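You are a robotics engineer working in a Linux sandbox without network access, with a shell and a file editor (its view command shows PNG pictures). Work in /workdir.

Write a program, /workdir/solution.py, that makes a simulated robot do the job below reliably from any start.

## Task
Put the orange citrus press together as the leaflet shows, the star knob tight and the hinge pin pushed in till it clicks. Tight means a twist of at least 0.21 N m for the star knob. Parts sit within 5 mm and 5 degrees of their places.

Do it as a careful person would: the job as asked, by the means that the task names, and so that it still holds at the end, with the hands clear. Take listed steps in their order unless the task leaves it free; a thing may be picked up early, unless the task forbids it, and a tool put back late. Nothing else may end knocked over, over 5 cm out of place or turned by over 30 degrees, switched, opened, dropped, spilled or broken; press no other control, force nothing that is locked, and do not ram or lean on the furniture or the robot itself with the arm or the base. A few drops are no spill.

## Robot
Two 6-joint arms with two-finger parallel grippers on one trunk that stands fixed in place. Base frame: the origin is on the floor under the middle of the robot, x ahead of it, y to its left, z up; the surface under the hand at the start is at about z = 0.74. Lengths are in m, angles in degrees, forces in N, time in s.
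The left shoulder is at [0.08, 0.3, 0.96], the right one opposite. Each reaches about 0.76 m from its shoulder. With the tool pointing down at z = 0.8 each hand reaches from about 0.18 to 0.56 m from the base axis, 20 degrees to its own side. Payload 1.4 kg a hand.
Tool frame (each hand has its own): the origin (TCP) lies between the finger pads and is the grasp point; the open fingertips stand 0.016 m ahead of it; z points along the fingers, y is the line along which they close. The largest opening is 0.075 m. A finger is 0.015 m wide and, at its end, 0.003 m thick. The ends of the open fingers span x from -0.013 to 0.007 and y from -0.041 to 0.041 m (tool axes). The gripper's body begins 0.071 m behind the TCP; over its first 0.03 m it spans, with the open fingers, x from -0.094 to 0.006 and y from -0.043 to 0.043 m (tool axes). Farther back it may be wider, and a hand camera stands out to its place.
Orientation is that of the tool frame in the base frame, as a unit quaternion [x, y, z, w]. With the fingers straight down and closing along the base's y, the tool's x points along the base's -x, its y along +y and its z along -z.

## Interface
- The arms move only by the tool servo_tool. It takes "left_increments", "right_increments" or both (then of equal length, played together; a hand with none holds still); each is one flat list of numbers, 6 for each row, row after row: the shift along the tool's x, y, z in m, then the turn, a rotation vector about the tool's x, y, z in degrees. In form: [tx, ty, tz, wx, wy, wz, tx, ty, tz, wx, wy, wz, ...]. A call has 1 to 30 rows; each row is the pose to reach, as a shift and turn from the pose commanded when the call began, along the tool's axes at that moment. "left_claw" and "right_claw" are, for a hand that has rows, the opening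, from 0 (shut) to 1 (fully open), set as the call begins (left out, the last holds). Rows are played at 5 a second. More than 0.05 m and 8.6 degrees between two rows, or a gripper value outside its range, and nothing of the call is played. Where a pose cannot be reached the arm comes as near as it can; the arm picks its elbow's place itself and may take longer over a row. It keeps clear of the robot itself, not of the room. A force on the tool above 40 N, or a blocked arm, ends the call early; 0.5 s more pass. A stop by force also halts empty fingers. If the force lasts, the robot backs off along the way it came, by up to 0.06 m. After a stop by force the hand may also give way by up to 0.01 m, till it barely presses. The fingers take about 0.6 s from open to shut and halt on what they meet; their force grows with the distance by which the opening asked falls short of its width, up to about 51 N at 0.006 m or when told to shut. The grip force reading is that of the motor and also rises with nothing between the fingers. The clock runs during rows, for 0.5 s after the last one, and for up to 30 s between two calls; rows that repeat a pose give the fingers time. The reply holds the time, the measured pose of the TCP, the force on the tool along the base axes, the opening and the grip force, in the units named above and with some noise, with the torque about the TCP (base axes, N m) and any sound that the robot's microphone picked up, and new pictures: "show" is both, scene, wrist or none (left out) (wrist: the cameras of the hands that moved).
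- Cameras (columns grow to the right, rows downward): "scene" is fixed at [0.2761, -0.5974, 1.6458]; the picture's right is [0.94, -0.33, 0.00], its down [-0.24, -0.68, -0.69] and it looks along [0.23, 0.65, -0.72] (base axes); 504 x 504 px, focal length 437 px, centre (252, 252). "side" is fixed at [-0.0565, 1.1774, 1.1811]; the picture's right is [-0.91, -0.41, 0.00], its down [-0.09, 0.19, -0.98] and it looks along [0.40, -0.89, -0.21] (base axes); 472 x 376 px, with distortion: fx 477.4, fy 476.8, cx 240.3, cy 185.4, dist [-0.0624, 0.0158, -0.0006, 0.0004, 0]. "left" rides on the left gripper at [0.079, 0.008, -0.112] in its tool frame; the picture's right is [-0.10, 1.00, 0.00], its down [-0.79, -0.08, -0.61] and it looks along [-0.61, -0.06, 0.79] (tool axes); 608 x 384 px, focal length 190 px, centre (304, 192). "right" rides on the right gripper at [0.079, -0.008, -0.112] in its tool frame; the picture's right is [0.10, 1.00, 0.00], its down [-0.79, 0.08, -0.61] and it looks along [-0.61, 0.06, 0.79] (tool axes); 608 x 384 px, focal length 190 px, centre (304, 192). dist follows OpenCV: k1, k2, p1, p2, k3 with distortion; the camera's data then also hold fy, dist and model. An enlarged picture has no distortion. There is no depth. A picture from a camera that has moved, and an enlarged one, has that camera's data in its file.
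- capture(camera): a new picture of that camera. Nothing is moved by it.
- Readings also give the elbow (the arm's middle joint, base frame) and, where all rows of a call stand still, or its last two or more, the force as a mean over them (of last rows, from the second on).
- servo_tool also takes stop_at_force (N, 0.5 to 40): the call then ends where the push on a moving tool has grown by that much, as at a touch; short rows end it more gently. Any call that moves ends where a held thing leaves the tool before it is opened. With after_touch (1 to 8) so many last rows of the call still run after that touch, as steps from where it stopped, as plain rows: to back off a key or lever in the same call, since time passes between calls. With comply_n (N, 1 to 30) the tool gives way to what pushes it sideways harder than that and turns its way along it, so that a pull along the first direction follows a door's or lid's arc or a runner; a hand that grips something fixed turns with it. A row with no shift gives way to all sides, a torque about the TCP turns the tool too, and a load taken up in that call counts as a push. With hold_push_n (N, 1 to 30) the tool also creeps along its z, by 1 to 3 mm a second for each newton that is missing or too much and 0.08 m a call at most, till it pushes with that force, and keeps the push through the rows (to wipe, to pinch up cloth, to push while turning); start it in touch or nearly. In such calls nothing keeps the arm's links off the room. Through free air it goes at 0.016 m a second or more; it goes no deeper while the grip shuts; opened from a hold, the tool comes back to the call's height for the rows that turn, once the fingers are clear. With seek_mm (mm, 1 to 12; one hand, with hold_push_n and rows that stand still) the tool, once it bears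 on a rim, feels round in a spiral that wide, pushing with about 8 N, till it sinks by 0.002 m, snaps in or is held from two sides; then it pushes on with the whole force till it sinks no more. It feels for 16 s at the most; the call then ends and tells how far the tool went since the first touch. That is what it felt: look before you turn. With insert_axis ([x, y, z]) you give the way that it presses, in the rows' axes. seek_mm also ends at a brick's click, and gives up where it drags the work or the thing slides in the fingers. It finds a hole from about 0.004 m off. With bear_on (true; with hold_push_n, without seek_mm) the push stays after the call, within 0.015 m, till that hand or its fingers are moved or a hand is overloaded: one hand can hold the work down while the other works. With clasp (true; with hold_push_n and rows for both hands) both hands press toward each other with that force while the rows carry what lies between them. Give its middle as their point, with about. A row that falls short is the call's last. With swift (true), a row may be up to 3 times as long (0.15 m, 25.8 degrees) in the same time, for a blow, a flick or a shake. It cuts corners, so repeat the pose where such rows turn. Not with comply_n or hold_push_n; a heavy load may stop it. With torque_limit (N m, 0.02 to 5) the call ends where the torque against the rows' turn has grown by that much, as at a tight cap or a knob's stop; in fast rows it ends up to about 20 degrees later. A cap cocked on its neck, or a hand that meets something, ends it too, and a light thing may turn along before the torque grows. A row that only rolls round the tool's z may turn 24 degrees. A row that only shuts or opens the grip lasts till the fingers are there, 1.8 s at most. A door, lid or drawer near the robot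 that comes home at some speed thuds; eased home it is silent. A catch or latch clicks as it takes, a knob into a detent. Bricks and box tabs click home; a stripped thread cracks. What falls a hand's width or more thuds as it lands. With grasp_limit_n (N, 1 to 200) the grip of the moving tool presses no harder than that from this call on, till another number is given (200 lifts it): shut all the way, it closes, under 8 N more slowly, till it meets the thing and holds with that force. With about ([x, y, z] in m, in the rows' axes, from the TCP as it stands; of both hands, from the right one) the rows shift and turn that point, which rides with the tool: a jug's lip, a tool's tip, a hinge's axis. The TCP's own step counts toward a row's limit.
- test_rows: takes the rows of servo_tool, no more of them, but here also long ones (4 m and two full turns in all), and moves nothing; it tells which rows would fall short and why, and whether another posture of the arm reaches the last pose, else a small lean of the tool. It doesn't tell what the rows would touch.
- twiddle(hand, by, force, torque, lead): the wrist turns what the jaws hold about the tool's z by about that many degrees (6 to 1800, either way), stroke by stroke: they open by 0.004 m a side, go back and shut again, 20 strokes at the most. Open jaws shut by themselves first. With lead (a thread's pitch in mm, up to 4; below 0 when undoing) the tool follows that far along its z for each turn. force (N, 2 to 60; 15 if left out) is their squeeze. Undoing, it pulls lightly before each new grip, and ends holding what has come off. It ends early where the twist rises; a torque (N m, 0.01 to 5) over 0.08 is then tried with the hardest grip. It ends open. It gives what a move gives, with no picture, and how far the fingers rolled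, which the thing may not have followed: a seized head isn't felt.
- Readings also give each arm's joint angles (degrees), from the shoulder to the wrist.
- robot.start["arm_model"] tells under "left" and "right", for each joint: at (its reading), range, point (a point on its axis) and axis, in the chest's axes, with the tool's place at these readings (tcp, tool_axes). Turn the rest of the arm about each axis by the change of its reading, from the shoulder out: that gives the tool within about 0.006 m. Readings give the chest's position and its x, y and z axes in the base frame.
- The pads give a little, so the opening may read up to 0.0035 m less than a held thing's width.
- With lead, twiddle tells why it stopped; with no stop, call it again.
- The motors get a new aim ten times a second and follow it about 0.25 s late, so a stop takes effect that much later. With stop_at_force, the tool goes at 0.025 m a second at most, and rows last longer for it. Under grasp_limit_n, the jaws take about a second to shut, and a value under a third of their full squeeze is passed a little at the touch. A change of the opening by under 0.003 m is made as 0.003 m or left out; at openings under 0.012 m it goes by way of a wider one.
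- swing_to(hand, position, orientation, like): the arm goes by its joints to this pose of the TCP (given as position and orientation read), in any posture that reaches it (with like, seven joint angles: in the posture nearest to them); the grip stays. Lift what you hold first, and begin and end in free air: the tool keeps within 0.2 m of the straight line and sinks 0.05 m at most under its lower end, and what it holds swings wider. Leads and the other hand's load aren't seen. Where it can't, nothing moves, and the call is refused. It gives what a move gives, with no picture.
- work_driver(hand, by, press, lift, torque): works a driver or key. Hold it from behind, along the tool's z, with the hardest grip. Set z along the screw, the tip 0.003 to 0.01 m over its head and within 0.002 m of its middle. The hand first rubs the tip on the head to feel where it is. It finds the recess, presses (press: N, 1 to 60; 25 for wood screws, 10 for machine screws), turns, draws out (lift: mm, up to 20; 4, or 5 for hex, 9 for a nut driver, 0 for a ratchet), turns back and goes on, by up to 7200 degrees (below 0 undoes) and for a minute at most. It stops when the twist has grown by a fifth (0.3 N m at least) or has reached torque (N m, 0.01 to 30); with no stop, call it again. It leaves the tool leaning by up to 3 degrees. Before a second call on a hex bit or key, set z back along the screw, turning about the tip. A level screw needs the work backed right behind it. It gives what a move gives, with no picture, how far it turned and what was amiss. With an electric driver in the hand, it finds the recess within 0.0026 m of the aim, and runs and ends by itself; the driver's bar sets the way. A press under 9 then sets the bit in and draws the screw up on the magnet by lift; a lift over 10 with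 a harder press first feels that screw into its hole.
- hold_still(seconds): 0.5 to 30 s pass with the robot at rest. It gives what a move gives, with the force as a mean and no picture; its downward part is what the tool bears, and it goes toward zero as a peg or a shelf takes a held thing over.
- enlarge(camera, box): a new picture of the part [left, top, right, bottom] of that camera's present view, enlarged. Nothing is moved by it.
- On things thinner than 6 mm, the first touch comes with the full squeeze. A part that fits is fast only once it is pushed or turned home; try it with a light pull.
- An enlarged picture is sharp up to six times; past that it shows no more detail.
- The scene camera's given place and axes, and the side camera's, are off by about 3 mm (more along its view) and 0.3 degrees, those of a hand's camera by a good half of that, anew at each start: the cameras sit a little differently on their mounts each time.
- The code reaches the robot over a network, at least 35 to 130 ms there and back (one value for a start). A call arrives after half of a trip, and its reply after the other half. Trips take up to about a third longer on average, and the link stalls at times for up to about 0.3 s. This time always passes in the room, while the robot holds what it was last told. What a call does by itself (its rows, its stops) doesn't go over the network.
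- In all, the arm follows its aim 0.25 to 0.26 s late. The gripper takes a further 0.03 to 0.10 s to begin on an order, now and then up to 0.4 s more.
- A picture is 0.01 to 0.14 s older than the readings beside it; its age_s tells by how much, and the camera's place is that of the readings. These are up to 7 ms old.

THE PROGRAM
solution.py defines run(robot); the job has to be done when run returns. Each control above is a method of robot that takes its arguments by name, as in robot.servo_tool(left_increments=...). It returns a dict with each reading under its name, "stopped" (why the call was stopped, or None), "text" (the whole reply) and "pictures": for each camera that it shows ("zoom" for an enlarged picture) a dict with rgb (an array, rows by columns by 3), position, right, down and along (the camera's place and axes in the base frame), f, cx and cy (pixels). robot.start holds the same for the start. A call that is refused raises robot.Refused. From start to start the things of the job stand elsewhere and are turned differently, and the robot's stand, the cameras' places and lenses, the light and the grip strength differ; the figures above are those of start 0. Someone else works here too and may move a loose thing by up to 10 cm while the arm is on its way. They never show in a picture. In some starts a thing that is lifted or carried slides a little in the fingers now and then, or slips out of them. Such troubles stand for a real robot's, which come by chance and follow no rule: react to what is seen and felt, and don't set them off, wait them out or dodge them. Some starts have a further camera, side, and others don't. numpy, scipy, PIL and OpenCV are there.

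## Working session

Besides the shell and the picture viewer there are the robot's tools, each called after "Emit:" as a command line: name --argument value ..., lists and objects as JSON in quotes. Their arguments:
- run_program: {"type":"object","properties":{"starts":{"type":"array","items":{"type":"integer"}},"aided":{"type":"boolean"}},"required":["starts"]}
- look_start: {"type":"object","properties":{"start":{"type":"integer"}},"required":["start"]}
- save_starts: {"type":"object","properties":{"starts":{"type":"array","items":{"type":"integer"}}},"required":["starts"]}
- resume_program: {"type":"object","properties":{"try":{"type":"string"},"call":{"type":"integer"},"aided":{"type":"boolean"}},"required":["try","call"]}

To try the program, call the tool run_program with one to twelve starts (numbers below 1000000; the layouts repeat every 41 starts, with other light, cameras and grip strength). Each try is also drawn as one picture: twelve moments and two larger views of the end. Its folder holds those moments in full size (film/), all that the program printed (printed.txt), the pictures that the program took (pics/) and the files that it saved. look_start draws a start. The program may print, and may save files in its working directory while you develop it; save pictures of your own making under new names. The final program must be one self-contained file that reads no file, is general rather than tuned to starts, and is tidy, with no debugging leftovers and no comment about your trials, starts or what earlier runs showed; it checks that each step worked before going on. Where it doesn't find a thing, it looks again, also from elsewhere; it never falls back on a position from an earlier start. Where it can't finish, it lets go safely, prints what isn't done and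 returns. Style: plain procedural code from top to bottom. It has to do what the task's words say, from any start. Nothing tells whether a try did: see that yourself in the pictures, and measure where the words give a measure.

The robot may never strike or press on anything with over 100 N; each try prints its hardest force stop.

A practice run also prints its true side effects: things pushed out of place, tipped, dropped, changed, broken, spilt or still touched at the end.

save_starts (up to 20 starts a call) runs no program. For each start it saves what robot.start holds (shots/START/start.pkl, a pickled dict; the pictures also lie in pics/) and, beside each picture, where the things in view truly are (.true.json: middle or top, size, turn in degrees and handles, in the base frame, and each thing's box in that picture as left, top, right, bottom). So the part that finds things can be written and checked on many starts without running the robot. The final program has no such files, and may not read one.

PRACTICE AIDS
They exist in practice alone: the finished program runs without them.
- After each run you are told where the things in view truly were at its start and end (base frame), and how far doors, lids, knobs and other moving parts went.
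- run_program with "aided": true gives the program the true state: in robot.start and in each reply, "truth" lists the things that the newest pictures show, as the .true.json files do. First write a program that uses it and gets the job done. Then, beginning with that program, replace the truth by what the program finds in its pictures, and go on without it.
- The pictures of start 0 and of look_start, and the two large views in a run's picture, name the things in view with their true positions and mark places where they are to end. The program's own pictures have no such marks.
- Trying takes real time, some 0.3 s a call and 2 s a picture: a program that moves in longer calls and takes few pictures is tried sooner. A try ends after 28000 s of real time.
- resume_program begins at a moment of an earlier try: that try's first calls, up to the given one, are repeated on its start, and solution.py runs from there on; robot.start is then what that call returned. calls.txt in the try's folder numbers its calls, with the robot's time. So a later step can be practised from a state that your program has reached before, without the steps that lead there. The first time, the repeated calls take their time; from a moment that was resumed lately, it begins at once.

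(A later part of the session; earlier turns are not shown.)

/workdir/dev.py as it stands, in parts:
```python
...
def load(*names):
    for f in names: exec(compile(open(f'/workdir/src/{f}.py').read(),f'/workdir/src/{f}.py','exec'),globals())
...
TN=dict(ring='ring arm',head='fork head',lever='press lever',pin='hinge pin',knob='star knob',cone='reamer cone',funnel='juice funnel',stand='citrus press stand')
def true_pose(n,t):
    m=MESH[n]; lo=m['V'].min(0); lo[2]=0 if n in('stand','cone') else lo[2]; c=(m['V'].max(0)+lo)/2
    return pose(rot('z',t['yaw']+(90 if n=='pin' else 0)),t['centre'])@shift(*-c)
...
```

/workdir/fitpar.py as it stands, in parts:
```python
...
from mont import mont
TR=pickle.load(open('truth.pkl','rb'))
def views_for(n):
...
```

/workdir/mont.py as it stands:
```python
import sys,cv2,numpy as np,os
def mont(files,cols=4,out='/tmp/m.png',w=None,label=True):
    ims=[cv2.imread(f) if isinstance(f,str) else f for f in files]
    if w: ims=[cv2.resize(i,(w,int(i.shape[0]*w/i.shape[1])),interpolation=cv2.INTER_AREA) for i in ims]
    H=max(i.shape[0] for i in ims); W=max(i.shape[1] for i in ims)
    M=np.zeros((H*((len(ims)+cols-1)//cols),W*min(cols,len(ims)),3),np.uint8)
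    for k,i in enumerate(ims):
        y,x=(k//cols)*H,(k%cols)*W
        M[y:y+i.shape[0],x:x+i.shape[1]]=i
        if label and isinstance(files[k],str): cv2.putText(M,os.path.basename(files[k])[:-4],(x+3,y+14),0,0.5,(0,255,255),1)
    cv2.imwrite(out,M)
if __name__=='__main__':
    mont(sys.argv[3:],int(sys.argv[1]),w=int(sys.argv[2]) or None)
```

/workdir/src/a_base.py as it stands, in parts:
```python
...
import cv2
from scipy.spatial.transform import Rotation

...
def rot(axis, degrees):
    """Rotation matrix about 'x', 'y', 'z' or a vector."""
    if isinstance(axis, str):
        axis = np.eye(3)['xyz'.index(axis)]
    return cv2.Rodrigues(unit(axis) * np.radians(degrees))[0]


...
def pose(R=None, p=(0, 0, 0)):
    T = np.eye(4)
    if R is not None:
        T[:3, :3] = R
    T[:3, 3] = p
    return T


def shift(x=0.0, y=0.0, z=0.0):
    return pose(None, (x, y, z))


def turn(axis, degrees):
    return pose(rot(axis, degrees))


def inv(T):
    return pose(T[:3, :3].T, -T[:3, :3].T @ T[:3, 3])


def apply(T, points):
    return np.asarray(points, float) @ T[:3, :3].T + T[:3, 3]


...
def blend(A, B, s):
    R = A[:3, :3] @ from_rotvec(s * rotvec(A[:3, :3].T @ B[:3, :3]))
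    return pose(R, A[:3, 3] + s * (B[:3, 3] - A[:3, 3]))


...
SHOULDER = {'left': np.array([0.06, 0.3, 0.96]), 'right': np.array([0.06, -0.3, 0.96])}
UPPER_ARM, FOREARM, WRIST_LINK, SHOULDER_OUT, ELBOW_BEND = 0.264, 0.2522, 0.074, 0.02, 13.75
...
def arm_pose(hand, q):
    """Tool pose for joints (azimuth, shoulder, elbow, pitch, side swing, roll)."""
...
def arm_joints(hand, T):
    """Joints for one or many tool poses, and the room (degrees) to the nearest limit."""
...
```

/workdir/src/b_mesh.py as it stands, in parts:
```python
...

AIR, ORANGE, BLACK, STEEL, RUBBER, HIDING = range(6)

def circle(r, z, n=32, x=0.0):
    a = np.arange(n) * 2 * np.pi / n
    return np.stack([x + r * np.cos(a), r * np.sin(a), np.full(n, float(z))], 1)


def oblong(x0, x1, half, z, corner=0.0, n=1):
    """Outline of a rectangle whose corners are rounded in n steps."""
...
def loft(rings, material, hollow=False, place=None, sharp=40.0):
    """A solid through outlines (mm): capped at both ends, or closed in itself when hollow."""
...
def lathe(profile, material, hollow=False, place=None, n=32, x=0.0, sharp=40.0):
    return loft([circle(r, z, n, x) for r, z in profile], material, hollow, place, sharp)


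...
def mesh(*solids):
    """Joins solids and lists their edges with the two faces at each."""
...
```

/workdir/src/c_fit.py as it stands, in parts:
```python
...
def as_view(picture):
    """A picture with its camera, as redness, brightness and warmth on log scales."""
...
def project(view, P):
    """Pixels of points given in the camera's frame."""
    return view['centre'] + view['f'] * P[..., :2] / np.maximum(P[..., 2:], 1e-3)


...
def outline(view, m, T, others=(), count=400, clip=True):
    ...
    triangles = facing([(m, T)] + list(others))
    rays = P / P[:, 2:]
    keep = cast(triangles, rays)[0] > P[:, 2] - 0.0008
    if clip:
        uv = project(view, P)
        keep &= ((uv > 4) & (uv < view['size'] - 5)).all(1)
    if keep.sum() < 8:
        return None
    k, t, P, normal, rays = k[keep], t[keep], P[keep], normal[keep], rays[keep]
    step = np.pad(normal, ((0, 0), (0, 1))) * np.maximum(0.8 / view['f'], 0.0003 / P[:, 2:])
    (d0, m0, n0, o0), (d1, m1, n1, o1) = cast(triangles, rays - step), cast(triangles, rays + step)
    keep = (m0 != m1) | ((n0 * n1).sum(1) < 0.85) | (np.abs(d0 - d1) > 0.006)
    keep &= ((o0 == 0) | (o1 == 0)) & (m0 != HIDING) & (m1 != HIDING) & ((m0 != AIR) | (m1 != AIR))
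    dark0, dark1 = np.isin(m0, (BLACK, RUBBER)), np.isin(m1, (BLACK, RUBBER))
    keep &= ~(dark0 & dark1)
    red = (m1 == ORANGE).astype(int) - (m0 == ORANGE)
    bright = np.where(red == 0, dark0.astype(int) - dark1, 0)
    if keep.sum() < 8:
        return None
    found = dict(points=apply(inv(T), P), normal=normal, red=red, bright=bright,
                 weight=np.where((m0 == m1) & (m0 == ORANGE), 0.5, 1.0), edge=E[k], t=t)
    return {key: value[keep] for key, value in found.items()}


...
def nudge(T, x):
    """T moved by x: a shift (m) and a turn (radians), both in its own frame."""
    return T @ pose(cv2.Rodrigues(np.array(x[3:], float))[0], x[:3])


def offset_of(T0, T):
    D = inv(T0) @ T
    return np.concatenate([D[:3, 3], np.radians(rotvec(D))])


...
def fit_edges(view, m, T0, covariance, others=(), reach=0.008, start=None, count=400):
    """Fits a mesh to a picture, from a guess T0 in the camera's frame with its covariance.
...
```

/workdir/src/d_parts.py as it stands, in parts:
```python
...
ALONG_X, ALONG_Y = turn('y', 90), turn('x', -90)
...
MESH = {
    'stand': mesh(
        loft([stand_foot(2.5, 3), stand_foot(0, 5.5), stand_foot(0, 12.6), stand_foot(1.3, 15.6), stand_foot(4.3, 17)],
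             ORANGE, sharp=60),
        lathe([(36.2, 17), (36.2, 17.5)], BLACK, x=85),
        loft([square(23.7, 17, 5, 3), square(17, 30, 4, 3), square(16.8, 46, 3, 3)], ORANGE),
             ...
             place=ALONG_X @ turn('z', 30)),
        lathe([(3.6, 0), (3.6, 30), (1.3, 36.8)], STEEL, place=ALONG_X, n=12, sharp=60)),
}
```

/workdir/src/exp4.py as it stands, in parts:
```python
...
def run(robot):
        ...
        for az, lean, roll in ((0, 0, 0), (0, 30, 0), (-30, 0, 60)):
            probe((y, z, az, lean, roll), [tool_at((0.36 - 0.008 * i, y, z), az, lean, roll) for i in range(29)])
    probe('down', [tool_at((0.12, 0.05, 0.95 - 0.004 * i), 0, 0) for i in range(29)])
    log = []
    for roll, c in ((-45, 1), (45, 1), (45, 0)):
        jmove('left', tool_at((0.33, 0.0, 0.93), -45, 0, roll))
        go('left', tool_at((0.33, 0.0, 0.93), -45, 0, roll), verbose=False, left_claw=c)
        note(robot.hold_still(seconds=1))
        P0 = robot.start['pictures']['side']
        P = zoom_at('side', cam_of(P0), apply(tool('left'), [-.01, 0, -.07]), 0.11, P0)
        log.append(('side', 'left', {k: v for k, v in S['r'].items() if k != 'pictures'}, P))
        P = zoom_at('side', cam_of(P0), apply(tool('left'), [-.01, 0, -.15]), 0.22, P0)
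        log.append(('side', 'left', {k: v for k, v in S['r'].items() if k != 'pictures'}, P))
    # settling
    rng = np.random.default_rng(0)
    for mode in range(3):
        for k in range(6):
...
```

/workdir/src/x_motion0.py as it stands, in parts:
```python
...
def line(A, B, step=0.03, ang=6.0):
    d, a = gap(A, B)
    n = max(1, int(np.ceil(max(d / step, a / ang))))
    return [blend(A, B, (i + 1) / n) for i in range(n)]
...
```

View /workdir/start0/pics/000_scene.png

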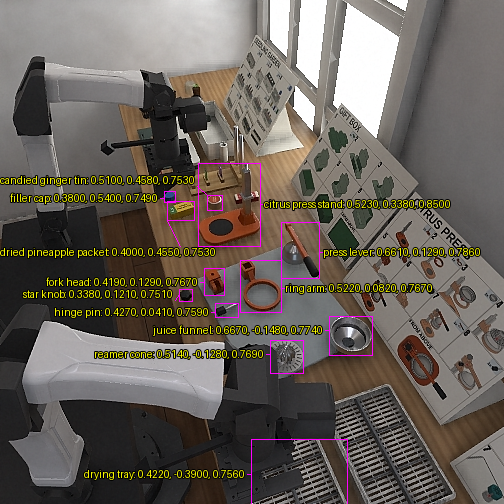

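```bash
cd /workdir; cat > lay.py <<'E'
from dev import *
Tr=pickle.load(open('truth.pkl','rb'))
print(sorted(Tr[0].keys())); print({k:(v['size']) for k,v in Tr[0].items()})
ims=[]
for s in range(0,40,2):
    im=np.full((400,300,3),255,np.uint8)
    px=lambda p:(int((0.65-p[1])*360),int((0.85-p[0])*360))
    im=np.full((290,400,3),255,np.uint8)
    for n,t in Tr[s].items():
        if 'size' not in t or 'centre' not in t: continue
        c=np.array(t['centre']);z=np.array(t['size']);R=rot('z',t.get('yaw',0))
        P=[c+R@[a*z[0]/2,b*z[1]/2,0] for a,b in((1,1),(1,-1),(-1,-1),(-1,1))]
        col=(0,100,255) if n in TN.values() else (120,120,120)
        cv2.polylines(im,[np.array([px(p) for p in P])],True,col,1)
        if n==TN['stand']: cv2.circle(im,px(true_pose('stand',t)[:3,3]),3,(0,0,0),-1)
    for y in(.3,-.3): cv2.circle(im,px((.06,y)),int(.35*360),(255,200,200),1); cv2.circle(im,px((.06,y)),int(.62*360),(200,255,200),1)
    cv2.putText(im,str(s),(3,15),0,.5,(0,0,0)); ims.append(im)
mont(ims,4,w=400)
E
python3 lay.py
```

```text
['candied ginger tin', 'chard marker', 'citrus press stand', 'dried pineapple packet', 'dryer lid', 'drying tray', 'filler cap', 'fork head', 'hinge pin', 'juice funnel', 'level float', 'press lever', 'reamer cone', 'ring arm', 'star knob', 'vent cap']
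{'citrus press stand': [0.182, 0.116, 0.22], 'ring arm': [0.151, 0.098, 0.036], 'juice funnel': [0.094, 0.094, 0.05], 'reamer cone': [0.086, 0.086, 0.041], 'fork head': [0.057, 0.036, 0.033], 'press lever': [0.201, 0.075, 0.073], 'star knob': [0.032, 0.028, 0.023], 'hinge pin': [0.022, 0.02, 0.058], 'drying tray': [0.236, 0.164, 0.033], 'dried pineapple packet': [0.036, 0.074, 0.026], 'candied ginger tin': [0.044, 0.044, 0.026], 'filler cap': [0.036, 0.036, 0.018], 'vent cap': [0.038, 0.038, 0.02], 'dryer lid': [0.236, 0.164, 0.036], 'chard marker': [0.024, 0.003, 0.046], 'level float': [0.025, 0.025, 0.082]}
```

View /tmp/m.png

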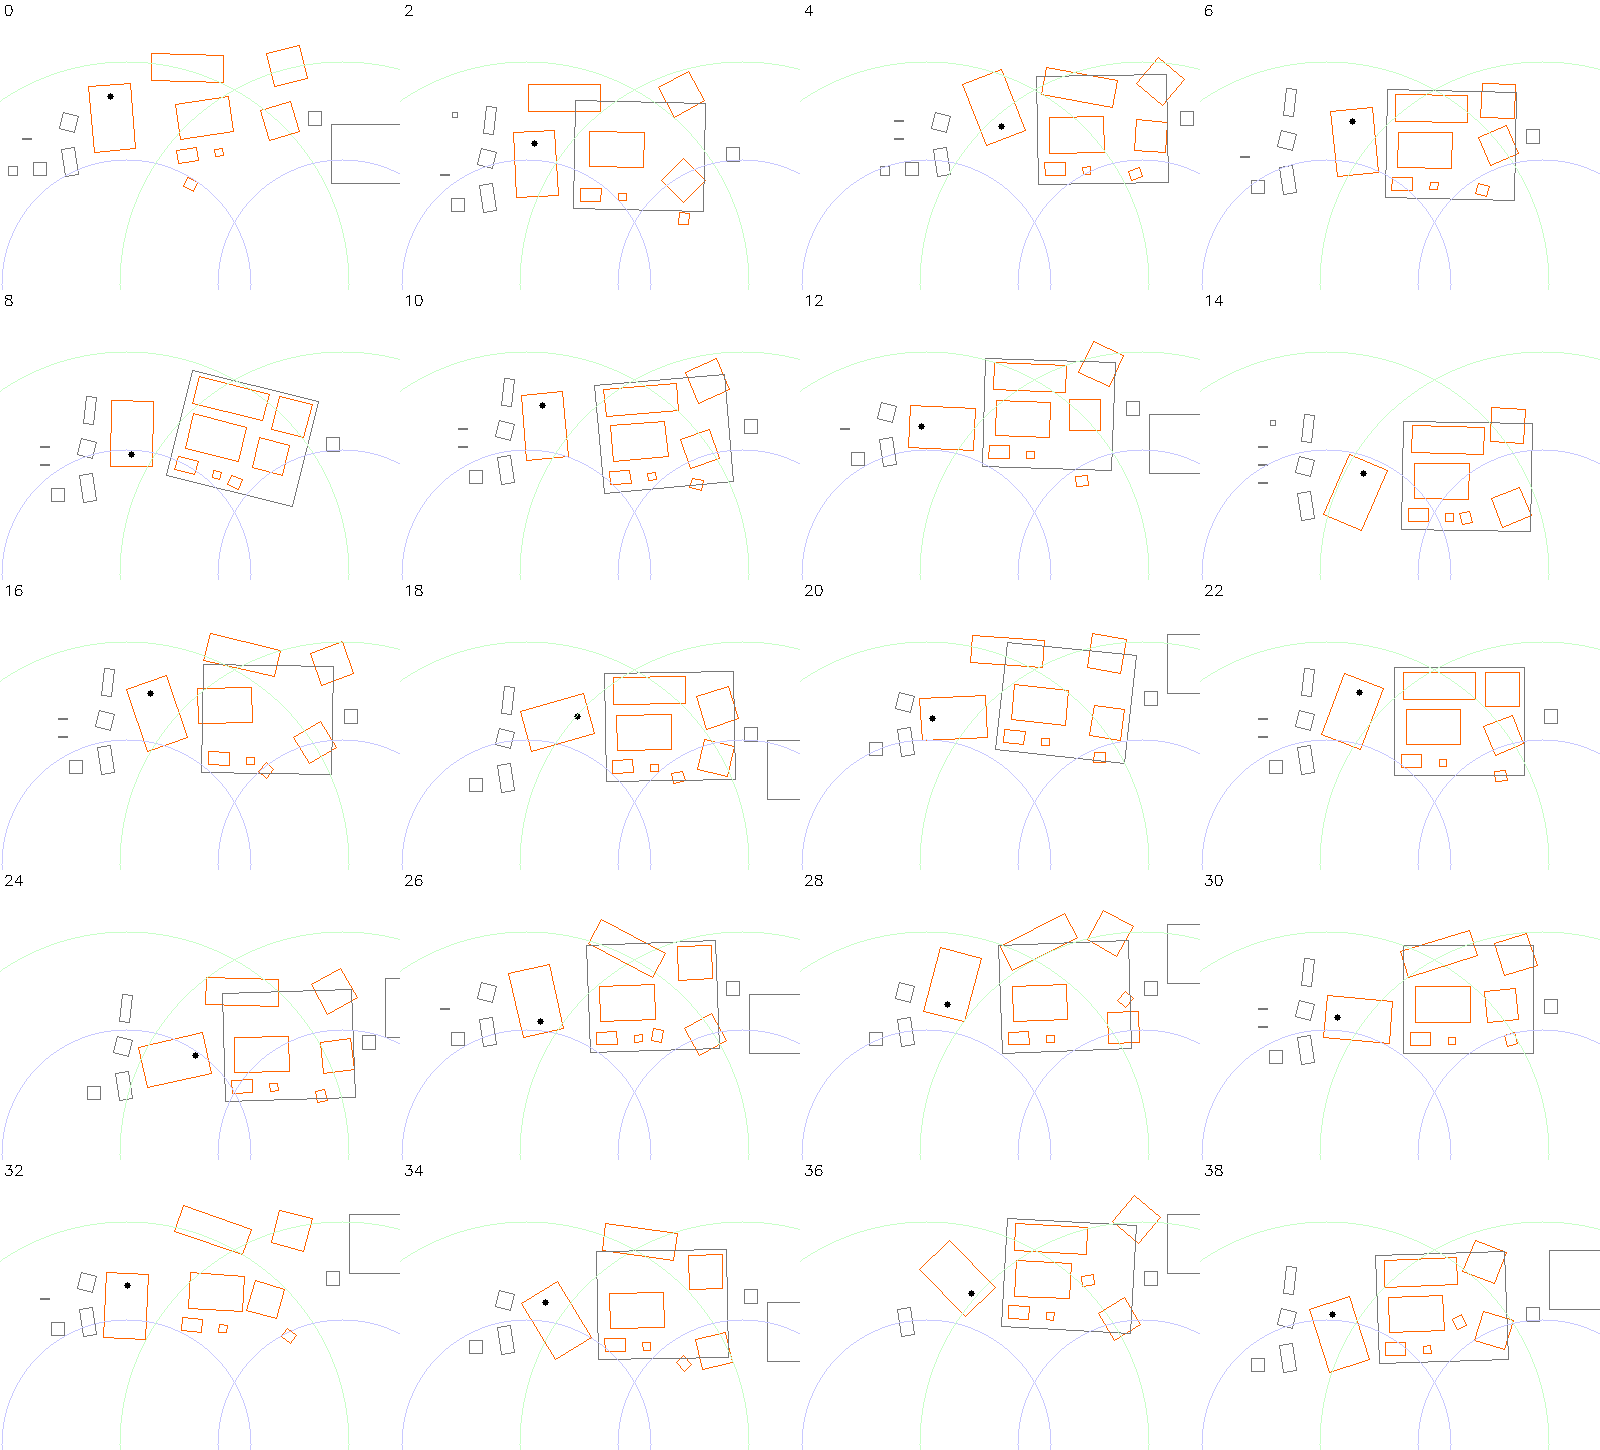

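```bash
cd /workdir; cat > rect.py <<'E'
from dev import *
ims=[]
for s in range(0,40,2):
    st=pickle.load(open(f'shots/{s}/start.pkl','rb'))
    v=as_view(st['pictures']['scene'])
    X,Y=np.meshgrid(np.arange(0.85,0.1,-.0027),np.arange(0.6,-0.48,-.0027),indexing='ij')
    P=np.stack([X,Y,np.full_like(X,.742)],-1)
    uv=project(v,apply(inv(v['camera']),P)).astype(np.float32)
    im=cv2.remap(v['rgb'][...,::-1],uv,None,cv2.INTER_CUBIC)
    cv2.putText(im,f"{s} {np.round(v['camera'][:3,3],1)}",(3,15),0,.5,(0,255,0)); ims.append(im)
mont(ims,4,w=400)
E
python3 rect.py; python3 - <<'E'
import pickle,numpy as np
print([tuple(np.round(pickle.load(open(f'/workdir/shots/{s}/start.pkl','rb'))['pictures']['scene']['position'],1).tolist()) for s in range(1,40,2)])
E
```

```text
[(0.7, 0.6, 1.5), (0.4, -0.8, 1.6), (0.4, 1.1, 1.6), (0.4, -0.8, 1.5), (-0.0, -0.9, 1.4), (0.4, -0.6, 1.7), (0.0, -0.7, 1.6), (0.7, -0.5, 1.7), (-0.1, -1.3, 2.0), (0.6, -0.6, 1.6), (0.2, -0.9, 1.4), (0.5, -0.8, 1.5), (0.2, -0.7, 1.6), (0.3, -0.8, 1.5), (0.8, 0.4, 1.6), (0.6, 0.6, 1.6), (0.5, -0.9, 1.5), (0.2, -0.9, 1.5), (0.1, -0.8, 1.6), (-0.4, -1.3, 1.9)]
```

View /tmp/m.png

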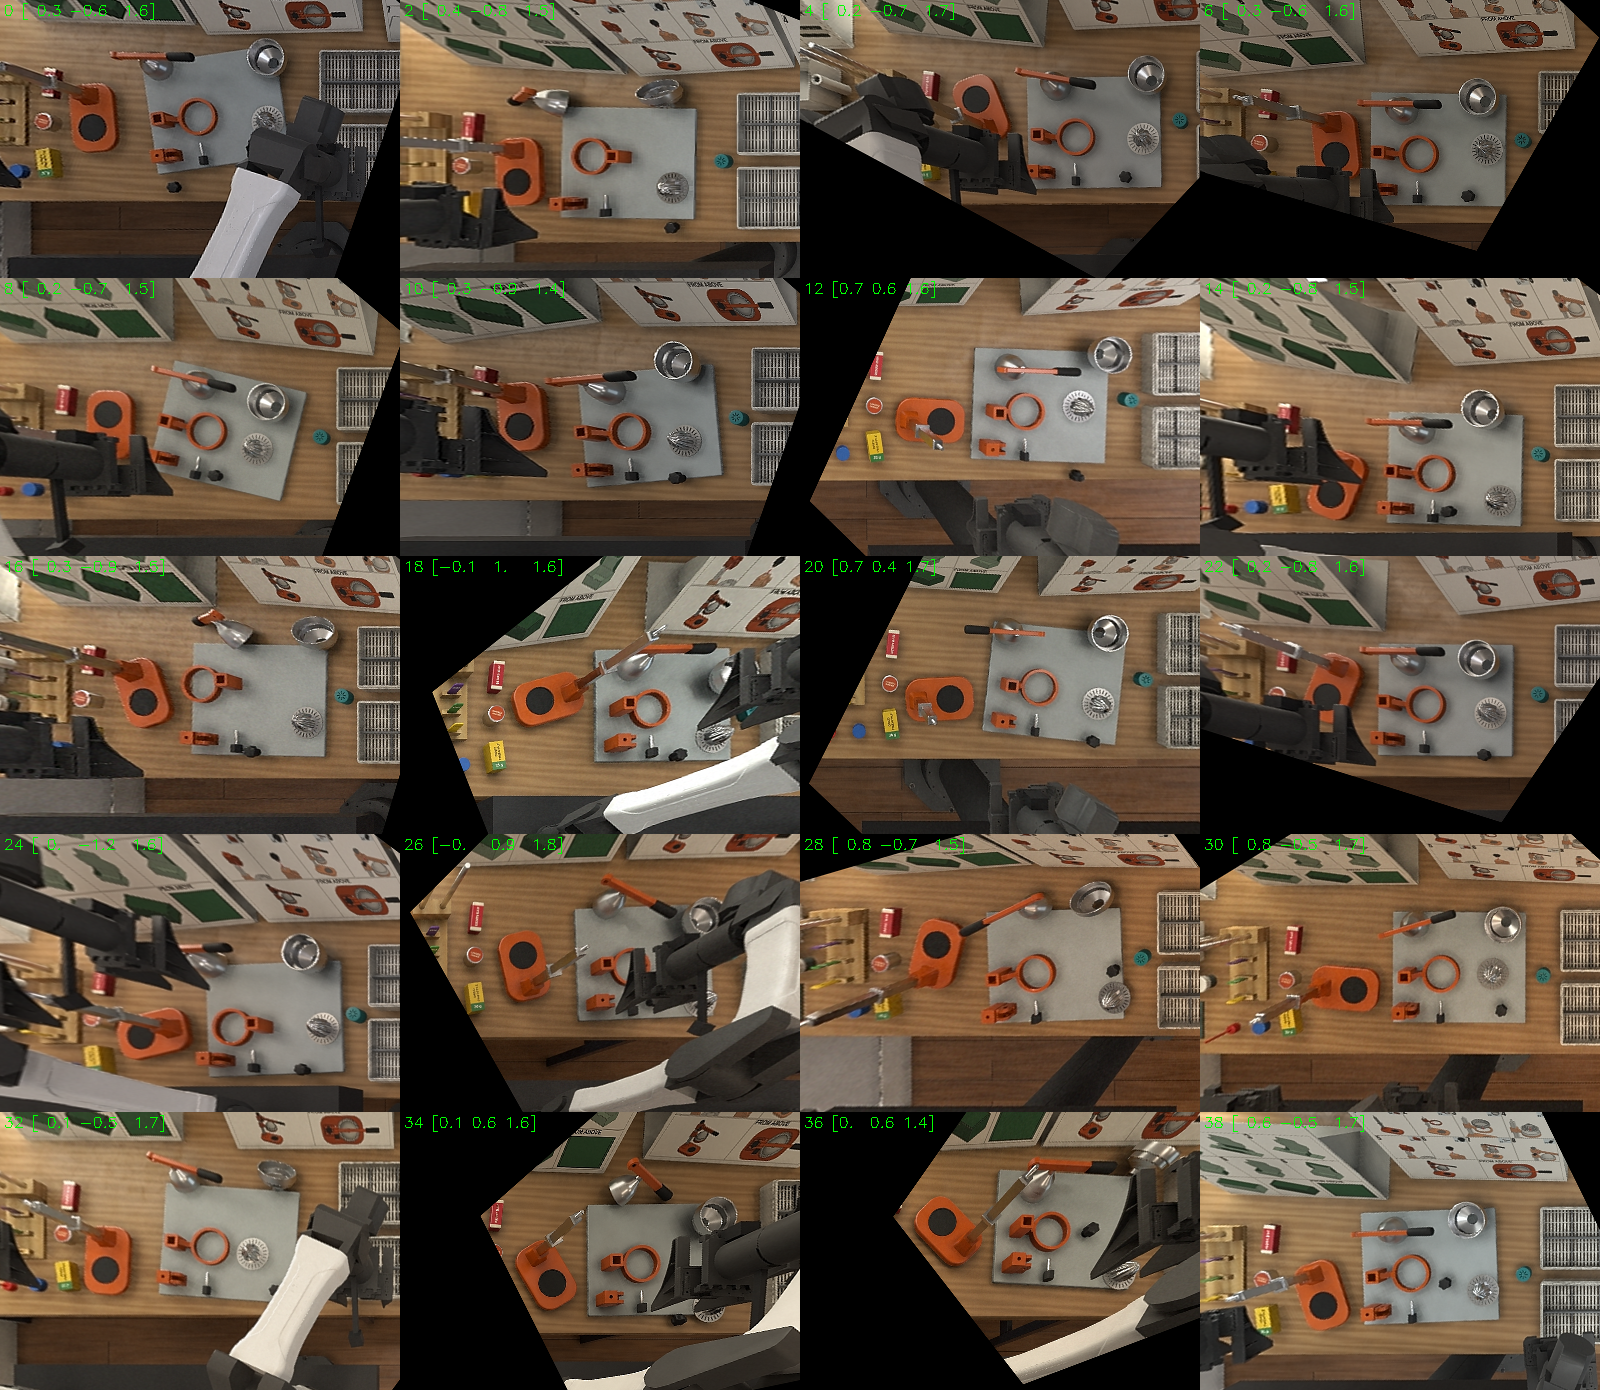

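```bash
cd /workdir; python3 - <<'E'
import pickle
st=pickle.load(open('shots/8/start.pkl','rb'))
for k,v in st.items():
    if k=='pictures':
        for c,p in v.items(): print(c,{a:b for a,b in p.items() if a!='rgb'})
    elif k not in('text','arm_model'): print(k,v)
L=pickle.load(open('runs/007_start4/log.pkl','rb'))
print(L[0][2].keys()); print(L[0][2]['text'][:900]); print({a:b for a,b in L[0][3].items() if a!='rgb'})
E
cat mk.sh; cat runs/008_start4/calls.txt | tail -5
```

```text
stopped None
time_s 0.0
left_position [0.2934, 0.2649, 1.0089]
left_orientation [0.002, 1.0, -0.001, 0.001]
left_wrist_force [-0.5, 0.1, -0.1]
left_ft_torque [0.03, 0.0, 0.0]
left_gripper_width 0.0751
left_gripper_force 0.1
left_joint angles [7.2, 1.7, 0.0, 96.3, 81.9, 89.9, 7.0]
left_elbow [0.088, 0.2958, 1.2238]
right_position [0.2653, -0.0661, 0.9842]
right_orientation [-0.003, 1.0, -0.003, 0.0]
right_wrist_force [-0.7, -0.9, 0.1]
right_ft_torque [0.01, 0.02, -0.02]
right_gripper_width 0.0751
right_gripper_force 0.0
right_joint angles [43.3, 15.6, 0.0, 85.8, 78.8, 90.3, 43.1]
right_elbow [0.1258, -0.2379, 1.2139]
chest position [-0.0001, -0.0001, 0.9601]
chest axes [[1.0, 0.0, 0.0], [0.0, 1.0, 0.0], [0.0, 0.0, 1.0]]
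scene {'position': array([ 0.2269, -0.676 ,  1.5487]), 'right': array([ 0.9374, -0.3483,  0.    ]), 'down': array([-0.2313, -0.6225, -0.7477]), 'along': array([ 0.2604,  0.7009, -0.664 ]), 'f': 525.5, 'cx': 252.0, 'cy': 252.0, 'age_s': 0.015}
right {'position': array([ 0.1867, -0.0732,  1.0971]), 'right': array([-0.1039,  0.9945, -0.0094]), 'down': array([0.7854, 0.0879, 0.6127]), 'along': array([ 0.6102,  0.0563, -0.7902]), 'f': 189.5, 'cx': 304.0, 'cy': 192.0, 'age_s': 0.029}
left {'position': array([0.2137, 0.2734, 1.1209]), 'right': array([ 0.0989,  0.9951, -0.003 ]), 'down': array([ 0.7854, -0.0763,  0.6143]), 'along': array([ 0.6111, -0.0632, -0.7891]), 'f': 189.5, 'cx': 304.0, 'cy': 192.0, 'age_s': 0.035}
side {'position': array([0.1151, 0.8383, 1.2077]), 'right': array([-0.9546, -0.2978,  0.    ]), 'down': array([-0.1014,  0.3252, -0.9402]), 'along': array([ 0.28  , -0.8975, -0.3407]), 'f': 477.4, 'cx': 240.3, 'cy': 185.4, 'fy': 476.8, 'dist': array([-0.0624,  0.0158, -0.0006,  0.0004,  0.    ]), 'model': 'radial', 'age_s': 0.024}
dict_keys(['stopped', 'text', 'time_s', 'left_position', 'left_orientation', 'left_wrist_force', 'left_mean force', 'left_ft_torque', 'left_gripper_width', 'left_gripper_force', 'left_joint angles', 'left_elbow', 'right_position', 'right_orientation', 'right_wrist_force', 'right_mean force', 'right_ft_torque', 'right_gripper_width', 'right_gripper_force', 'right_joint angles', 'right_elbow', "left joints allow a turn about the tool's z of", "right joints allow a turn about the tool's z of", 'chest position', 'chest axes', 'truth'])
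time_s: 6.1
left_position: [0.3003, 0.2002, 1.0011]
left_orientation: [0.0, 1.0, -0.002, 0.001]
left_wrist_force: [-1.6, 0.6, -1.9]
left_mean force: [0.37, -0.01, -0.69]
left_ft_torque: [-0.03, -0.02, -0.01]
left_gripper_width: 0.0
left_gripper_force: 37.3
left_joint angles: [19.2, 6.3, 0.0, 93.1, 80.4, 89.8, 19.2]
left_elbow: [0.1061, 0.2839, 1.2218]
right_position: [0.2498, -0.5005, 0.9986]
right_orientation: [0.383, 0.924, -0.001, 0.0]
right_wrist_force: [-0.3, -0.5, -0.9]
right_mean force: [0.08, -0.08, 0.36]
right_ft_torque: [0.0, -0.01, 0.03]
right_gripper_width: 0.0
right_gripper_force: 34.7
right_joint angles: [-46.3, 10.6, 0.0, 88.8, 80.6, 90.1, -1.2]
right_elbow: [0.1071, -0.35, 1.2188]
left joints allow a turn about the tool's z of: [140.0, -100.0]
right joints allow a turn about the tool's z of: [120.0, -120.0]
chest position: [-0.0001, -0.0001, 0.96]
chest axes: [[1.0, 0.0, 
{'position': array([0.2207, 0.2089, 1.1134]), 'right': array([ 0.098 ,  0.9951, -0.0047]), 'down': array([ 0.7853, -0.0744,  0.6147]), 'along': array([ 0.6114, -0.0639, -0.7887]), 'f': 287.6, 'cx': 304.0, 'cy': 92.6, 'age_s': 0.054}
#!/bin/bash
cd /workdir/src; cat "$@" > ../solution.py; python3 -c "import ast;ast.parse(open('/workdir/solution.py').read())"
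111 107.1 s servo_tool
112 109.1 s servo_tool
113 111.1 s servo_tool
114 113.1 s servo_tool
115 115.1 s servo_tool
```

```bash
cd /workdir; python3 - <<'E'
from dev import *
for lean in (0,5,10):
  for z in (0.77,.8,.9,.93,.95,.96,.97,.98,.99,1.0,1.01,1.02):
    out=[]
    for roll in (0,60,90):
        r=np.arange(.15,.7,.005)
        T=np.array([pose(rot('y',180-lean)@rot('z',roll),(0.06+x,.3,z)) for x in r])
        q,room=arm_joints('left',T); ok=r[room>2]
        out.append((round(ok.min(),3),round(ok.max(),3)) if len(ok) else None)
    print(lean,z,[None if o is None else (float(o[0]),float(o[1])) for o in out])
import pickle
st=pickle.load(open('shots/8/start.pkl','rb'))
for j in st['arm_model']['left']['joints']: print(j['range'])
E
```

```text
0 0.77 [(0.15, 0.485), (0.15, 0.505), (0.15, 0.525)]
0 0.8 [(0.15, 0.48), (0.15, 0.5), (0.15, 0.52)]
0 0.9 [(0.15, 0.445), (0.15, 0.47), (0.15, 0.49)]
0 0.93 [(0.15, 0.425), (0.15, 0.445), (0.15, 0.47)]
0 0.95 [(0.15, 0.41), (0.15, 0.43), (0.15, 0.45)]
0 0.96 [(0.15, 0.395), (0.15, 0.415), (0.15, 0.44)]
0 0.97 [(0.15, 0.385), (0.15, 0.405), (0.15, 0.425)]
0 0.98 [(0.15, 0.37), (0.15, 0.39), (0.15, 0.415)]
0 0.99 [(0.15, 0.355), (0.15, 0.375), (0.15, 0.395)]
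0 1.0 [(0.15, 0.335), (0.15, 0.355), (0.15, 0.38)]
0 1.01 [(0.15, 0.315), (0.155, 0.335), (0.175, 0.355)]
0 1.02 [(0.17, 0.28), (0.19, 0.3), (0.21, 0.32)]
5 0.77 [(0.15, 0.505), (0.15, 0.525), (0.15, 0.545)]
5 0.8 [(0.15, 0.5), (0.15, 0.52), (0.15, 0.545)]
5 0.9 [(0.15, 0.475), (0.15, 0.495), (0.15, 0.515)]
5 0.93 [(0.15, 0.455), (0.15, 0.48), (0.15, 0.5)]
5 0.95 [(0.15, 0.44), (0.15, 0.465), (0.15, 0.485)]
5 0.96 [(0.15, 0.43), (0.15, 0.455), (0.15, 0.48)]
5 0.97 [(0.15, 0.425), (0.15, 0.445), (0.15, 0.47)]
5 0.98 [(0.15, 0.41), (0.15, 0.435), (0.15, 0.46)]
5 0.99 [(0.15, 0.4), (0.15, 0.42), (0.15, 0.445)]
5 1.0 [(0.15, 0.385), (0.15, 0.41), (0.15, 0.435)]
5 1.01 [(0.15, 0.37), (0.15, 0.395), (0.15, 0.415)]
5 1.02 [(0.15, 0.35), (0.15, 0.375), (0.165, 0.4)]
10 0.77 [(0.15, 0.525), (0.15, 0.545), (0.15, 0.57)]
10 0.8 [(0.15, 0.52), (0.15, 0.54), (0.15, 0.565)]
10 0.9 [(0.15, 0.495), (0.15, 0.515), (0.15, 0.54)]
10 0.93 [(0.15, 0.48), (0.15, 0.505), (0.15, 0.525)]
10 0.95 [(0.15, 0.47), (0.15, 0.495), (0.15, 0.515)]
10 0.96 [(0.15, 0.465), (0.15, 0.485), (0.15, 0.51)]
10 0.97 [(0.15, 0.455), (0.15, 0.48), (0.15, 0.505)]
10 0.98 [(0.15, 0.445), (0.15, 0.47), (0.15, 0.495)]
10 0.99 [(0.15, 0.435), (0.15, 0.46), (0.15, 0.485)]
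10 1.0 [(0.15, 0.425), (0.15, 0.45), (0.15, 0.475)]
10 1.01 [(0.15, 0.415), (0.15, 0.44), (0.15, 0.465)]
10 1.02 [(0.15, 0.4), (0.15, 0.425), (0.15, 0.45)]Traceback (most recent call last):
  File "<stdin>", line 13, in <module>
KeyError: 'joints'
```

```bash
cd /workdir; python3 - <<'E'
import re
s=open('src/b_mesh.py').read()
s=s.replace("AIR, ORANGE, BLACK, STEEL, RUBBER, HIDING = range(6)","AIR, ORANGE, BLACK, STEEL, GREY, HIDING = range(6)")
s+='''

def cloud(m, spacing):
    """Points all over the surface of a mesh."""
    a, b, c = m['V'][m['F']].transpose(1, 0, 2)
    area = np.linalg.norm(np.cross(b - a, c - a), axis=1) / 2
    dice = np.random.default_rng(0)
    k = dice.choice(len(area), int(6 * area.sum() / spacing ** 2), p=area / area.sum())
    w = dice.dirichlet([1, 1, 1], len(k))
    points = np.vstack([m['V'], w[:, :1] * a[k] + w[:, 1:2] * b[k] + w[:, 2:] * c[k]])
    return points[np.unique(np.round(points / spacing), axis=0, return_index=True)[1]]
'''
open('src/b_mesh.py','w').write(s)
s=open('src/c_fit.py').read()
s=s.replace("""    dark0, dark1 = np.isin(m0, (BLACK, RUBBER)), np.isin(m1, (BLACK, RUBBER))
""","""    dark0, dark1 = m0 == BLACK, m1 == BLACK
""")
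s=s.replace("""    red = (m1 == ORANGE).astype(int) - (m0 == ORANGE)
""","""    red = (m1 == ORANGE).astype(int) - (m0 == ORANGE) + ((m0 == GREY) & (m1 == AIR)) - ((m1 == GREY) & (m0 == AIR))
""")
s=s.replace("""    found = dict(points=apply(inv(T), P), normal=normal, red=red, bright=bright,
                 weight=np.where((m0 == m1) & (m0 == ORANGE), 0.5, 1.0), edge=E[k], t=t)""","""    found = dict(points=apply(inv(T), P), normal=normal, red=red, bright=bright,
                 weight=np.where((m0 == m1) & (m0 == ORANGE), 0.5, 1.0), edge=E[k])""")
s=s.replace("k, t, P, normal, rays = k[keep], t[keep], P[keep], normal[keep], rays[keep]","k, P, normal, rays = k[keep], P[keep], normal[keep], rays[keep]")
open('src/c_fit.py','w').write(s)
s=open('src/d_parts.py').read()
s=s.replace("""        lathe([(3.6, 0), (3.6, 30), (1.3, 36.8)], STEEL, place=ALONG_X, n=12, sharp=60)),
}""","""        lathe([(3.6, 0), (3.6, 30), (1.3, 36.8)], STEEL, place=ALONG_X, n=12, sharp=60)),
    'board': mesh(loft([oblong(-150, 150, 180, 0), oblong(-150, 150, 180, 9)], GREY)),
}
PARTS = ('stand', 'ring', 'funnel', 'cone', 'head', 'knob', 'lever', 'pin')
TITLE = dict(stand='stand', ring='ring arm', funnel='funnel', cone='reamer cone', head='fork head', knob='star knob',
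             lever='lever', pin='hinge pin', board='board')
SURFACE = {name: cloud(MESH[name], 0.003) for name in PARTS}
SHELL = {name: cloud(MESH[name], 0.012) for name in PARTS}
TABLE, BOARD_TOP = 0.74, 0.749

# The turns that leave a part looking the same.
SYMMETRY = {name: np.eye(4)[None] for name in MESH}
SYMMETRY.update({name: np.array([turn(axis, 360 * k / n) for k in range(n)])
                 for name, axis, n in (('funnel', 'z', 24), ('cone', 'z', 24), ('knob', 'z', 6), ('pin', 'x', 6))})

# Where each part belongs in the stand's frame, and from how far off it goes there in a straight line.
PLACE = dict(ring=shift(0, 0, 0.112), funnel=shift(0.085, 0, 0.091), cone=shift(0.085, 0, 0.126),
             head=shift(0, 0, 0.172), knob=shift(0, 0, 0.208), lever=shift(0.03, 0, 0.1933),
             pin=shift(0.03, -0.0146, 0.1933) @ turn('z', 90))
ENTRY = dict(ring=(0, 0, 0.113), funnel=(0, 0, 0.04), cone=(0, 0, 0.022), head=(0, 0, 0.053), knob=(0, 0, 0.017),
             lever=(0, 0, 0.043), pin=(0, -0.042, 0))


# ---------------------------------------------------------------- the gripper (mm, tool frame)

# Along a finger: z, the x of its sloping back, and its thickness. Its front is at x = 7.
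FINGER = np.array([(16, -13, 3), (-8, -35, 9), (-28, -55, 19), (-42, -75, 25), (-62, -94, 25)], float)
PALM = -47


def finger(side, width, grow=0.0):
    half = 500 * width
    rings = [np.array([(x, side * y, z + (grow if z > 0 else 0)) for x, y in (
        (7 + grow, half - grow), (back - grow, half - grow), (back - grow, half + thick + grow),
        (7 + grow, half + thick + grow))]) for z, back, thick in FINGER]
    return loft(rings, HIDING)


def gripper_body():
    return [loft([oblong(-96, 9, 45, PALM), oblong(-96, 9, 45, -82)], HIDING),
            lathe([(33, -82), (33, -190)], HIDING, n=8, x=-44)]


def gripper_mesh(width):
    return mesh(finger(1, width, 0.7), finger(-1, width, 0.7), *gripper_body())


def gripper_points():
    \"\"\"Points on the shut gripper, the side to which each moves as it opens, and the margin that each wants.\"\"\"
    fine, coarse = cloud(mesh(finger(1, 0)), 0.004), cloud(mesh(finger(1, 0)), 0.014)
    one = np.vstack([fine[fine[:, 2] > 0.002], coarse[coarse[:, 2] < 0]])
    body = cloud(mesh(gripper_body()[0], loft([oblong(68, 99, 20, -102), oblong(68, 99, 20, -136)], HIDING),
                      loft([oblong(-10, 68, 6, -114), oblong(-10, 68, 6, -126)], HIDING)), 0.022)
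    points = np.vstack([one, one * [1, -1, 1], body])
    side = np.repeat([1, -1, 0], [len(one), len(one), len(body)])
    return points, side, np.interp(points[:, 2], [-0.11, -0.05, -0.02, 0.002], [0.014, 0.005, 0.002, 0])


GRIPPER = gripper_points()""")
open('src/d_parts.py','w').write(s)
E
cat > src/e_world.py <<'E'


# ---------------------------------------------------------------- what is believed, and how firmly
# One Kalman filter holds the arms' joint errors, what else sets each hand off its reading, the cameras' mounts
# and the parts. Each pose is kept in the frame of what carries it: the room (None), a hand or the stand.

HANDS = ('left', 'right')
UNKNOWNS = [hand + what for hand in HANDS for what in (' joints', '', ' camera')] + ['scene camera', 'board', *PARTS]
SLOT = {name: slice(6 * k, 6 * k + 6) for k, name in enumerate(UNKNOWNS)}
world = {}


def spread(metres, degrees):
    return np.diag(np.concatenate([np.broadcast_to(metres, 3), np.radians(np.broadcast_to(degrees, 3))]) ** 2)


def in_axes_of(T, covariance):
    R = np.kron(np.eye(2), T[:3, :3])
    return R.T @ covariance @ R


FLEX = spread(0.0014, 0.3)


def believe(name, value, covariance, on=None):
    P = world['P']
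    P[SLOT[name]], P[:, SLOT[name]] = 0, 0
    P[SLOT[name], SLOT[name]] = covariance
    world['value'][name], world['on'][name] = value, on


def doubt(name, covariance):
    world['P'][SLOT[name], SLOT[name]] += covariance


def forget(name):
    world['value'].pop(name, None)
    world['on'].pop(name, None)


def known(name):
    return name in world['value']


def where(name, value=None):
    """The pose of a hand, camera or part in the base frame."""
    value = value or world['value']
    if name is None:
        return np.eye(4)
    if name in HANDS:
        return arm_pose(name, world['joints'][name] + np.degrees(value[name + ' joints'])) @ value[name]
    return where(world['on'][name], value) @ value[name]


def bearers(name):
    if name is None:
        return []
    return [name, name + ' joints'] if name in HANDS else [name] + bearers(world['on'][name])


def changed(name, value, x):
    return value + x if name.endswith('joints') else nudge(value, x)


def relation(frame, name):
    """The pose of a thing in a frame, and how it changes with each unknown."""
    T = inv(where(frame)) @ where(name)
    H = np.zeros((6, len(world['P'])))
    for key in set(bearers(frame)) ^ set(bearers(name)):
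        for k, x in enumerate(1e-4 * np.eye(6)):
            value = {**world['value'], key: changed(key, world['value'][key], x)}
            H[:, SLOT[key].start + k] = offset_of(T, inv(where(frame, value)) @ where(name, value)) / 1e-4
    return T, H


def absorb(H, S, offset, information):
    """Takes in that a relation, expected with covariance S, turned out to lie at this offset."""
    gain = np.linalg.solve(S, H @ world['P']).T
    x = gain @ offset
    P = world['P'] - gain @ (S - np.linalg.inv(np.linalg.inv(S) + information)) @ gain.T
    world['P'] = (P + P.T) / 2
    for name, value in world['value'].items():
        world['value'][name] = changed(name, value, x[SLOT[name]])


def note(reply):
    """Takes in a reply's readings. The farther an arm went, the less is known of its flex."""
    world['reply'] = reply
    for hand in HANDS:
        reading = pose(Rotation.from_quat(reply[hand + '_orientation']).as_matrix(), reply[hand + '_position'])
        q = arm_joints(hand, reading)[0]
        went = np.linalg.norm(q - world['joints'].get(hand, q))
        world['reading'][hand], world['joints'][hand] = reading, q
        if went > 0.3:
            kept = np.exp(-went / 150)
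            world['value'][hand] = blend(np.eye(4), world['value'][hand], kept)
            world['P'][SLOT[hand]] *= kept
            world['P'][:, SLOT[hand]] *= kept
            doubt(hand, (1 - kept ** 2) * FLEX)
    return reply


def reading_for(hand, T):
    """The reading at which the hand truly is at T."""
    q = arm_joints(hand, T @ inv(world['value'][hand]))[0]
    return arm_pose(hand, q - np.degrees(world['value'][hand + ' joints']))


def opening(hand):
    return world['reply'][hand + '_gripper_width']


def held_by(hand):
    return next((name for name in PARTS if world['on'].get(name) == hand), None)


def begin(robot):
    world.clear()
    world.update(robot=robot, P=np.zeros((6 * len(UNKNOWNS),) * 2), value={}, on={}, reading={}, joints={}, lens={})
    note(robot.start)
    for camera in ('scene',) + HANDS:
        view = as_view(robot.start['pictures'][camera])
        world['lens'][camera] = {key: view[key] for key in ('f', 'centre', 'size')}
        if camera == 'scene':
            believe('scene camera', view['camera'], spread((0.002, 0.002, 0.005), 0.25))
        else:
            believe(camera + ' joints', np.zeros(6), np.eye(6) * np.radians(1.3) ** 2)
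            believe(camera, np.eye(4), FLEX)
            believe(camera + ' camera', inv(world['reading'][camera]) @ view['camera'], spread(0.0011, 0.13), camera)
E
cat > src/f_look.py <<'E'


# ---------------------------------------------------------------- looking at things

def photograph(camera, points, margin=0.01):
    """An enlarged picture that takes in these points of the base frame, or None if they are out of view."""
    lens = world['lens'][camera]
    P = apply(inv(where(camera + ' camera')), points)
    P = P[P[:, 2] > 0.03]
    if not len(P):
        return None
    uv, pad = project(lens, P), margin * lens['f'] / P[:, 2:]
    low, high = np.maximum((uv - pad).min(0), 0), np.minimum((uv + pad).max(0), lens['size'])
    if (high - low < 4).any():
        return None
    half = lens['size'] * np.clip(((high - low) / lens['size']).max(), 1 / 6, 1) / 2
    middle = np.clip((low + high) / 2, half, lens['size'] - half)
    box = [int(round(v)) for v in (*(middle - half), *(middle + half))]
    view = as_view(note(world['robot'].enlarge(camera=camera, box=box))['pictures']['zoom'])
    view['frame'] = camera + ' camera'
    return view


def arm_links(hand, q):
    """Points along the arm's links, from the shoulder to the gripper's motor, for one or many postures."""
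    az, a2, a3, pitch = np.radians([q[..., 0], q[..., 1], q[..., 1] + q[..., 2] - ELBOW_BEND, q[..., 1:4].sum(-1)])
    flat = np.stack([np.cos(az), np.sin(az), 0 * az], -1)
    points = [SHOULDER[hand] + SHOULDER_OUT * flat]
    for length, a, n in ((UPPER_ARM, a2, 4), (FOREARM, a3, 6), (WRIST_LINK, pitch, 2)):
        for _ in range(n):
            points.append(points[-1] + length / n * (np.sin(a)[..., None] * flat + np.cos(a)[..., None] * UP))
    return np.stack(points, -2)


def arm_bodies(hand):
    """An arm as meshes with their poses, for what it hides."""
    links = arm_links(hand, world['joints'][hand])[[0, 4, 10, 12]]
    solids = []
    for a, b in zip(links, links[1:]):
        along = Rotation.align_vectors([b - a], [UP])[0].as_matrix()
        length = 1000 * np.linalg.norm(b - a)
        solids.append(lathe([(48, -30), (48, length + 30)], HIDING, place=pose(along, a), n=6))
    return [(gripper_mesh(opening(hand)), where(hand)), (mesh(*solids), np.eye(4))]


def in_front(view, name):
    """The bodies that may hide a part or lie behind it, with their poses in the camera's frame."""
    to_camera = inv(where(view['frame']))
    bodies = [(MESH[other], where(other)) for other in PARTS if other != name and known(other)]
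    for hand in HANDS:
        bodies += arm_bodies(hand)[:1 if view['frame'].startswith(hand) else 2]
    own = project(view, apply(to_camera @ where(name), MESH[name]['V']))
    low, high = np.maximum(own.min(0) - 20, 0), np.minimum(own.max(0) + 20, view['size'])
    near = []
    for m, T in bodies:
        uv = project(view, apply(to_camera @ T, m['V']))
        if (uv.max(0) > low).all() and (uv.min(0) < high).all():
            near.append((m, to_camera @ T))
    return near


def best_fit(view, name, T0, S, others, tries):
    """The best of several fits, begun at the expected pose and at poses drawn around it."""
    lever_arm = np.abs(MESH[name]['V']).max() / 2
    size = np.sqrt(np.diag(S)[:3].max() + np.diag(S)[3:].min() * lever_arm ** 2)
    draws = np.random.default_rng(1).multivariate_normal(np.zeros(6), S, tries // 2)
    best, best_worth = None, -np.inf
    for x in [np.zeros(6), *draws, *-draws]:
        fit = fit_edges(view, MESH[name], T0, S, others, np.clip(2.5 * size, 0.002, 0.008), nudge(T0, x), 250)
        d = offset_of(T0, fit[0])
        worth = fit[2] - 0.004 * d @ np.linalg.solve(S, d)
        if worth > best_worth:
            best, best_worth = fit, worth
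    return best


def measure(view, name, unless=None, least=0.5):
    """Fits a part to a picture and learns from it. With unless, the part may have shifted by that covariance."""
    if view is None or not known(name):
        return False
    T0, H = relation(view['frame'], name)
    others = in_front(view, name)
    own_error = in_axes_of(T0, spread((0.00015, 0.00015, 0.003 * abs(T0[2, 3])), 0.15))
    S = H @ world['P'] @ H.T + own_error
    T, information, score = best_fit(view, name, T0, S, others, 4 if np.diag(S)[:3].max() > 0.002 ** 2 else 2)
    if unless is not None:
        loose = best_fit(view, name, T0, S + unless, others, 8 if score > 0.7 else 24)
        if loose[2] > max(score + 0.06, least):
            doubt(name, unless)
            S, (T, information, score) = S + unless, loose
    if score >= least:
        absorb(H, S, offset_of(T0, T), information)
    world['seen'] = score
    return score >= least


def corners(name):
    return apply(where(name), SHELL[name])
E
sed -i 's/^# -* poses$/&\n\nUP = np.array([0.0, 0.0, 1.0])\n/' src/a_base.py; sed -n 1,14p src/a_base.py
sed -i 's/^from scipy.spatial.transform import Rotation/from scipy.spatial import cKDTree\nfrom scipy.spatial.transform import Rotation/' src/a_base.py
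python3 - <<'E'
import time; t=time.time()
from dev import *
print(time.time()-t,{k:len(v) for k,v in SURFACE.items()},{k:len(v) for k,v in SHELL.items()},len(GRIPPER[0]))
E
```

```text
import numpy as np
import cv2
from scipy.spatial.transform import Rotation


# ---------------------------------------------------------------- poses

UP = np.array([0.0, 0.0, 1.0])


def rot(axis, degrees):
    """Rotation matrix about 'x', 'y', 'z' or a vector."""
    if isinstance(axis, str):
        axis = np.eye(3)['xyz'.index(axis)]
0.5496833324432373 {'stand': 7289, 'ring': 2703, 'funnel': 3282, 'cone': 1330, 'head': 1452, 'knob': 423, 'lever': 3252, 'pin': 339} {'stand': 470, 'ring': 134, 'funnel': 154, 'cone': 97, 'head': 55, 'knob': 26, 'lever': 202, 'pin': 22} 371
```

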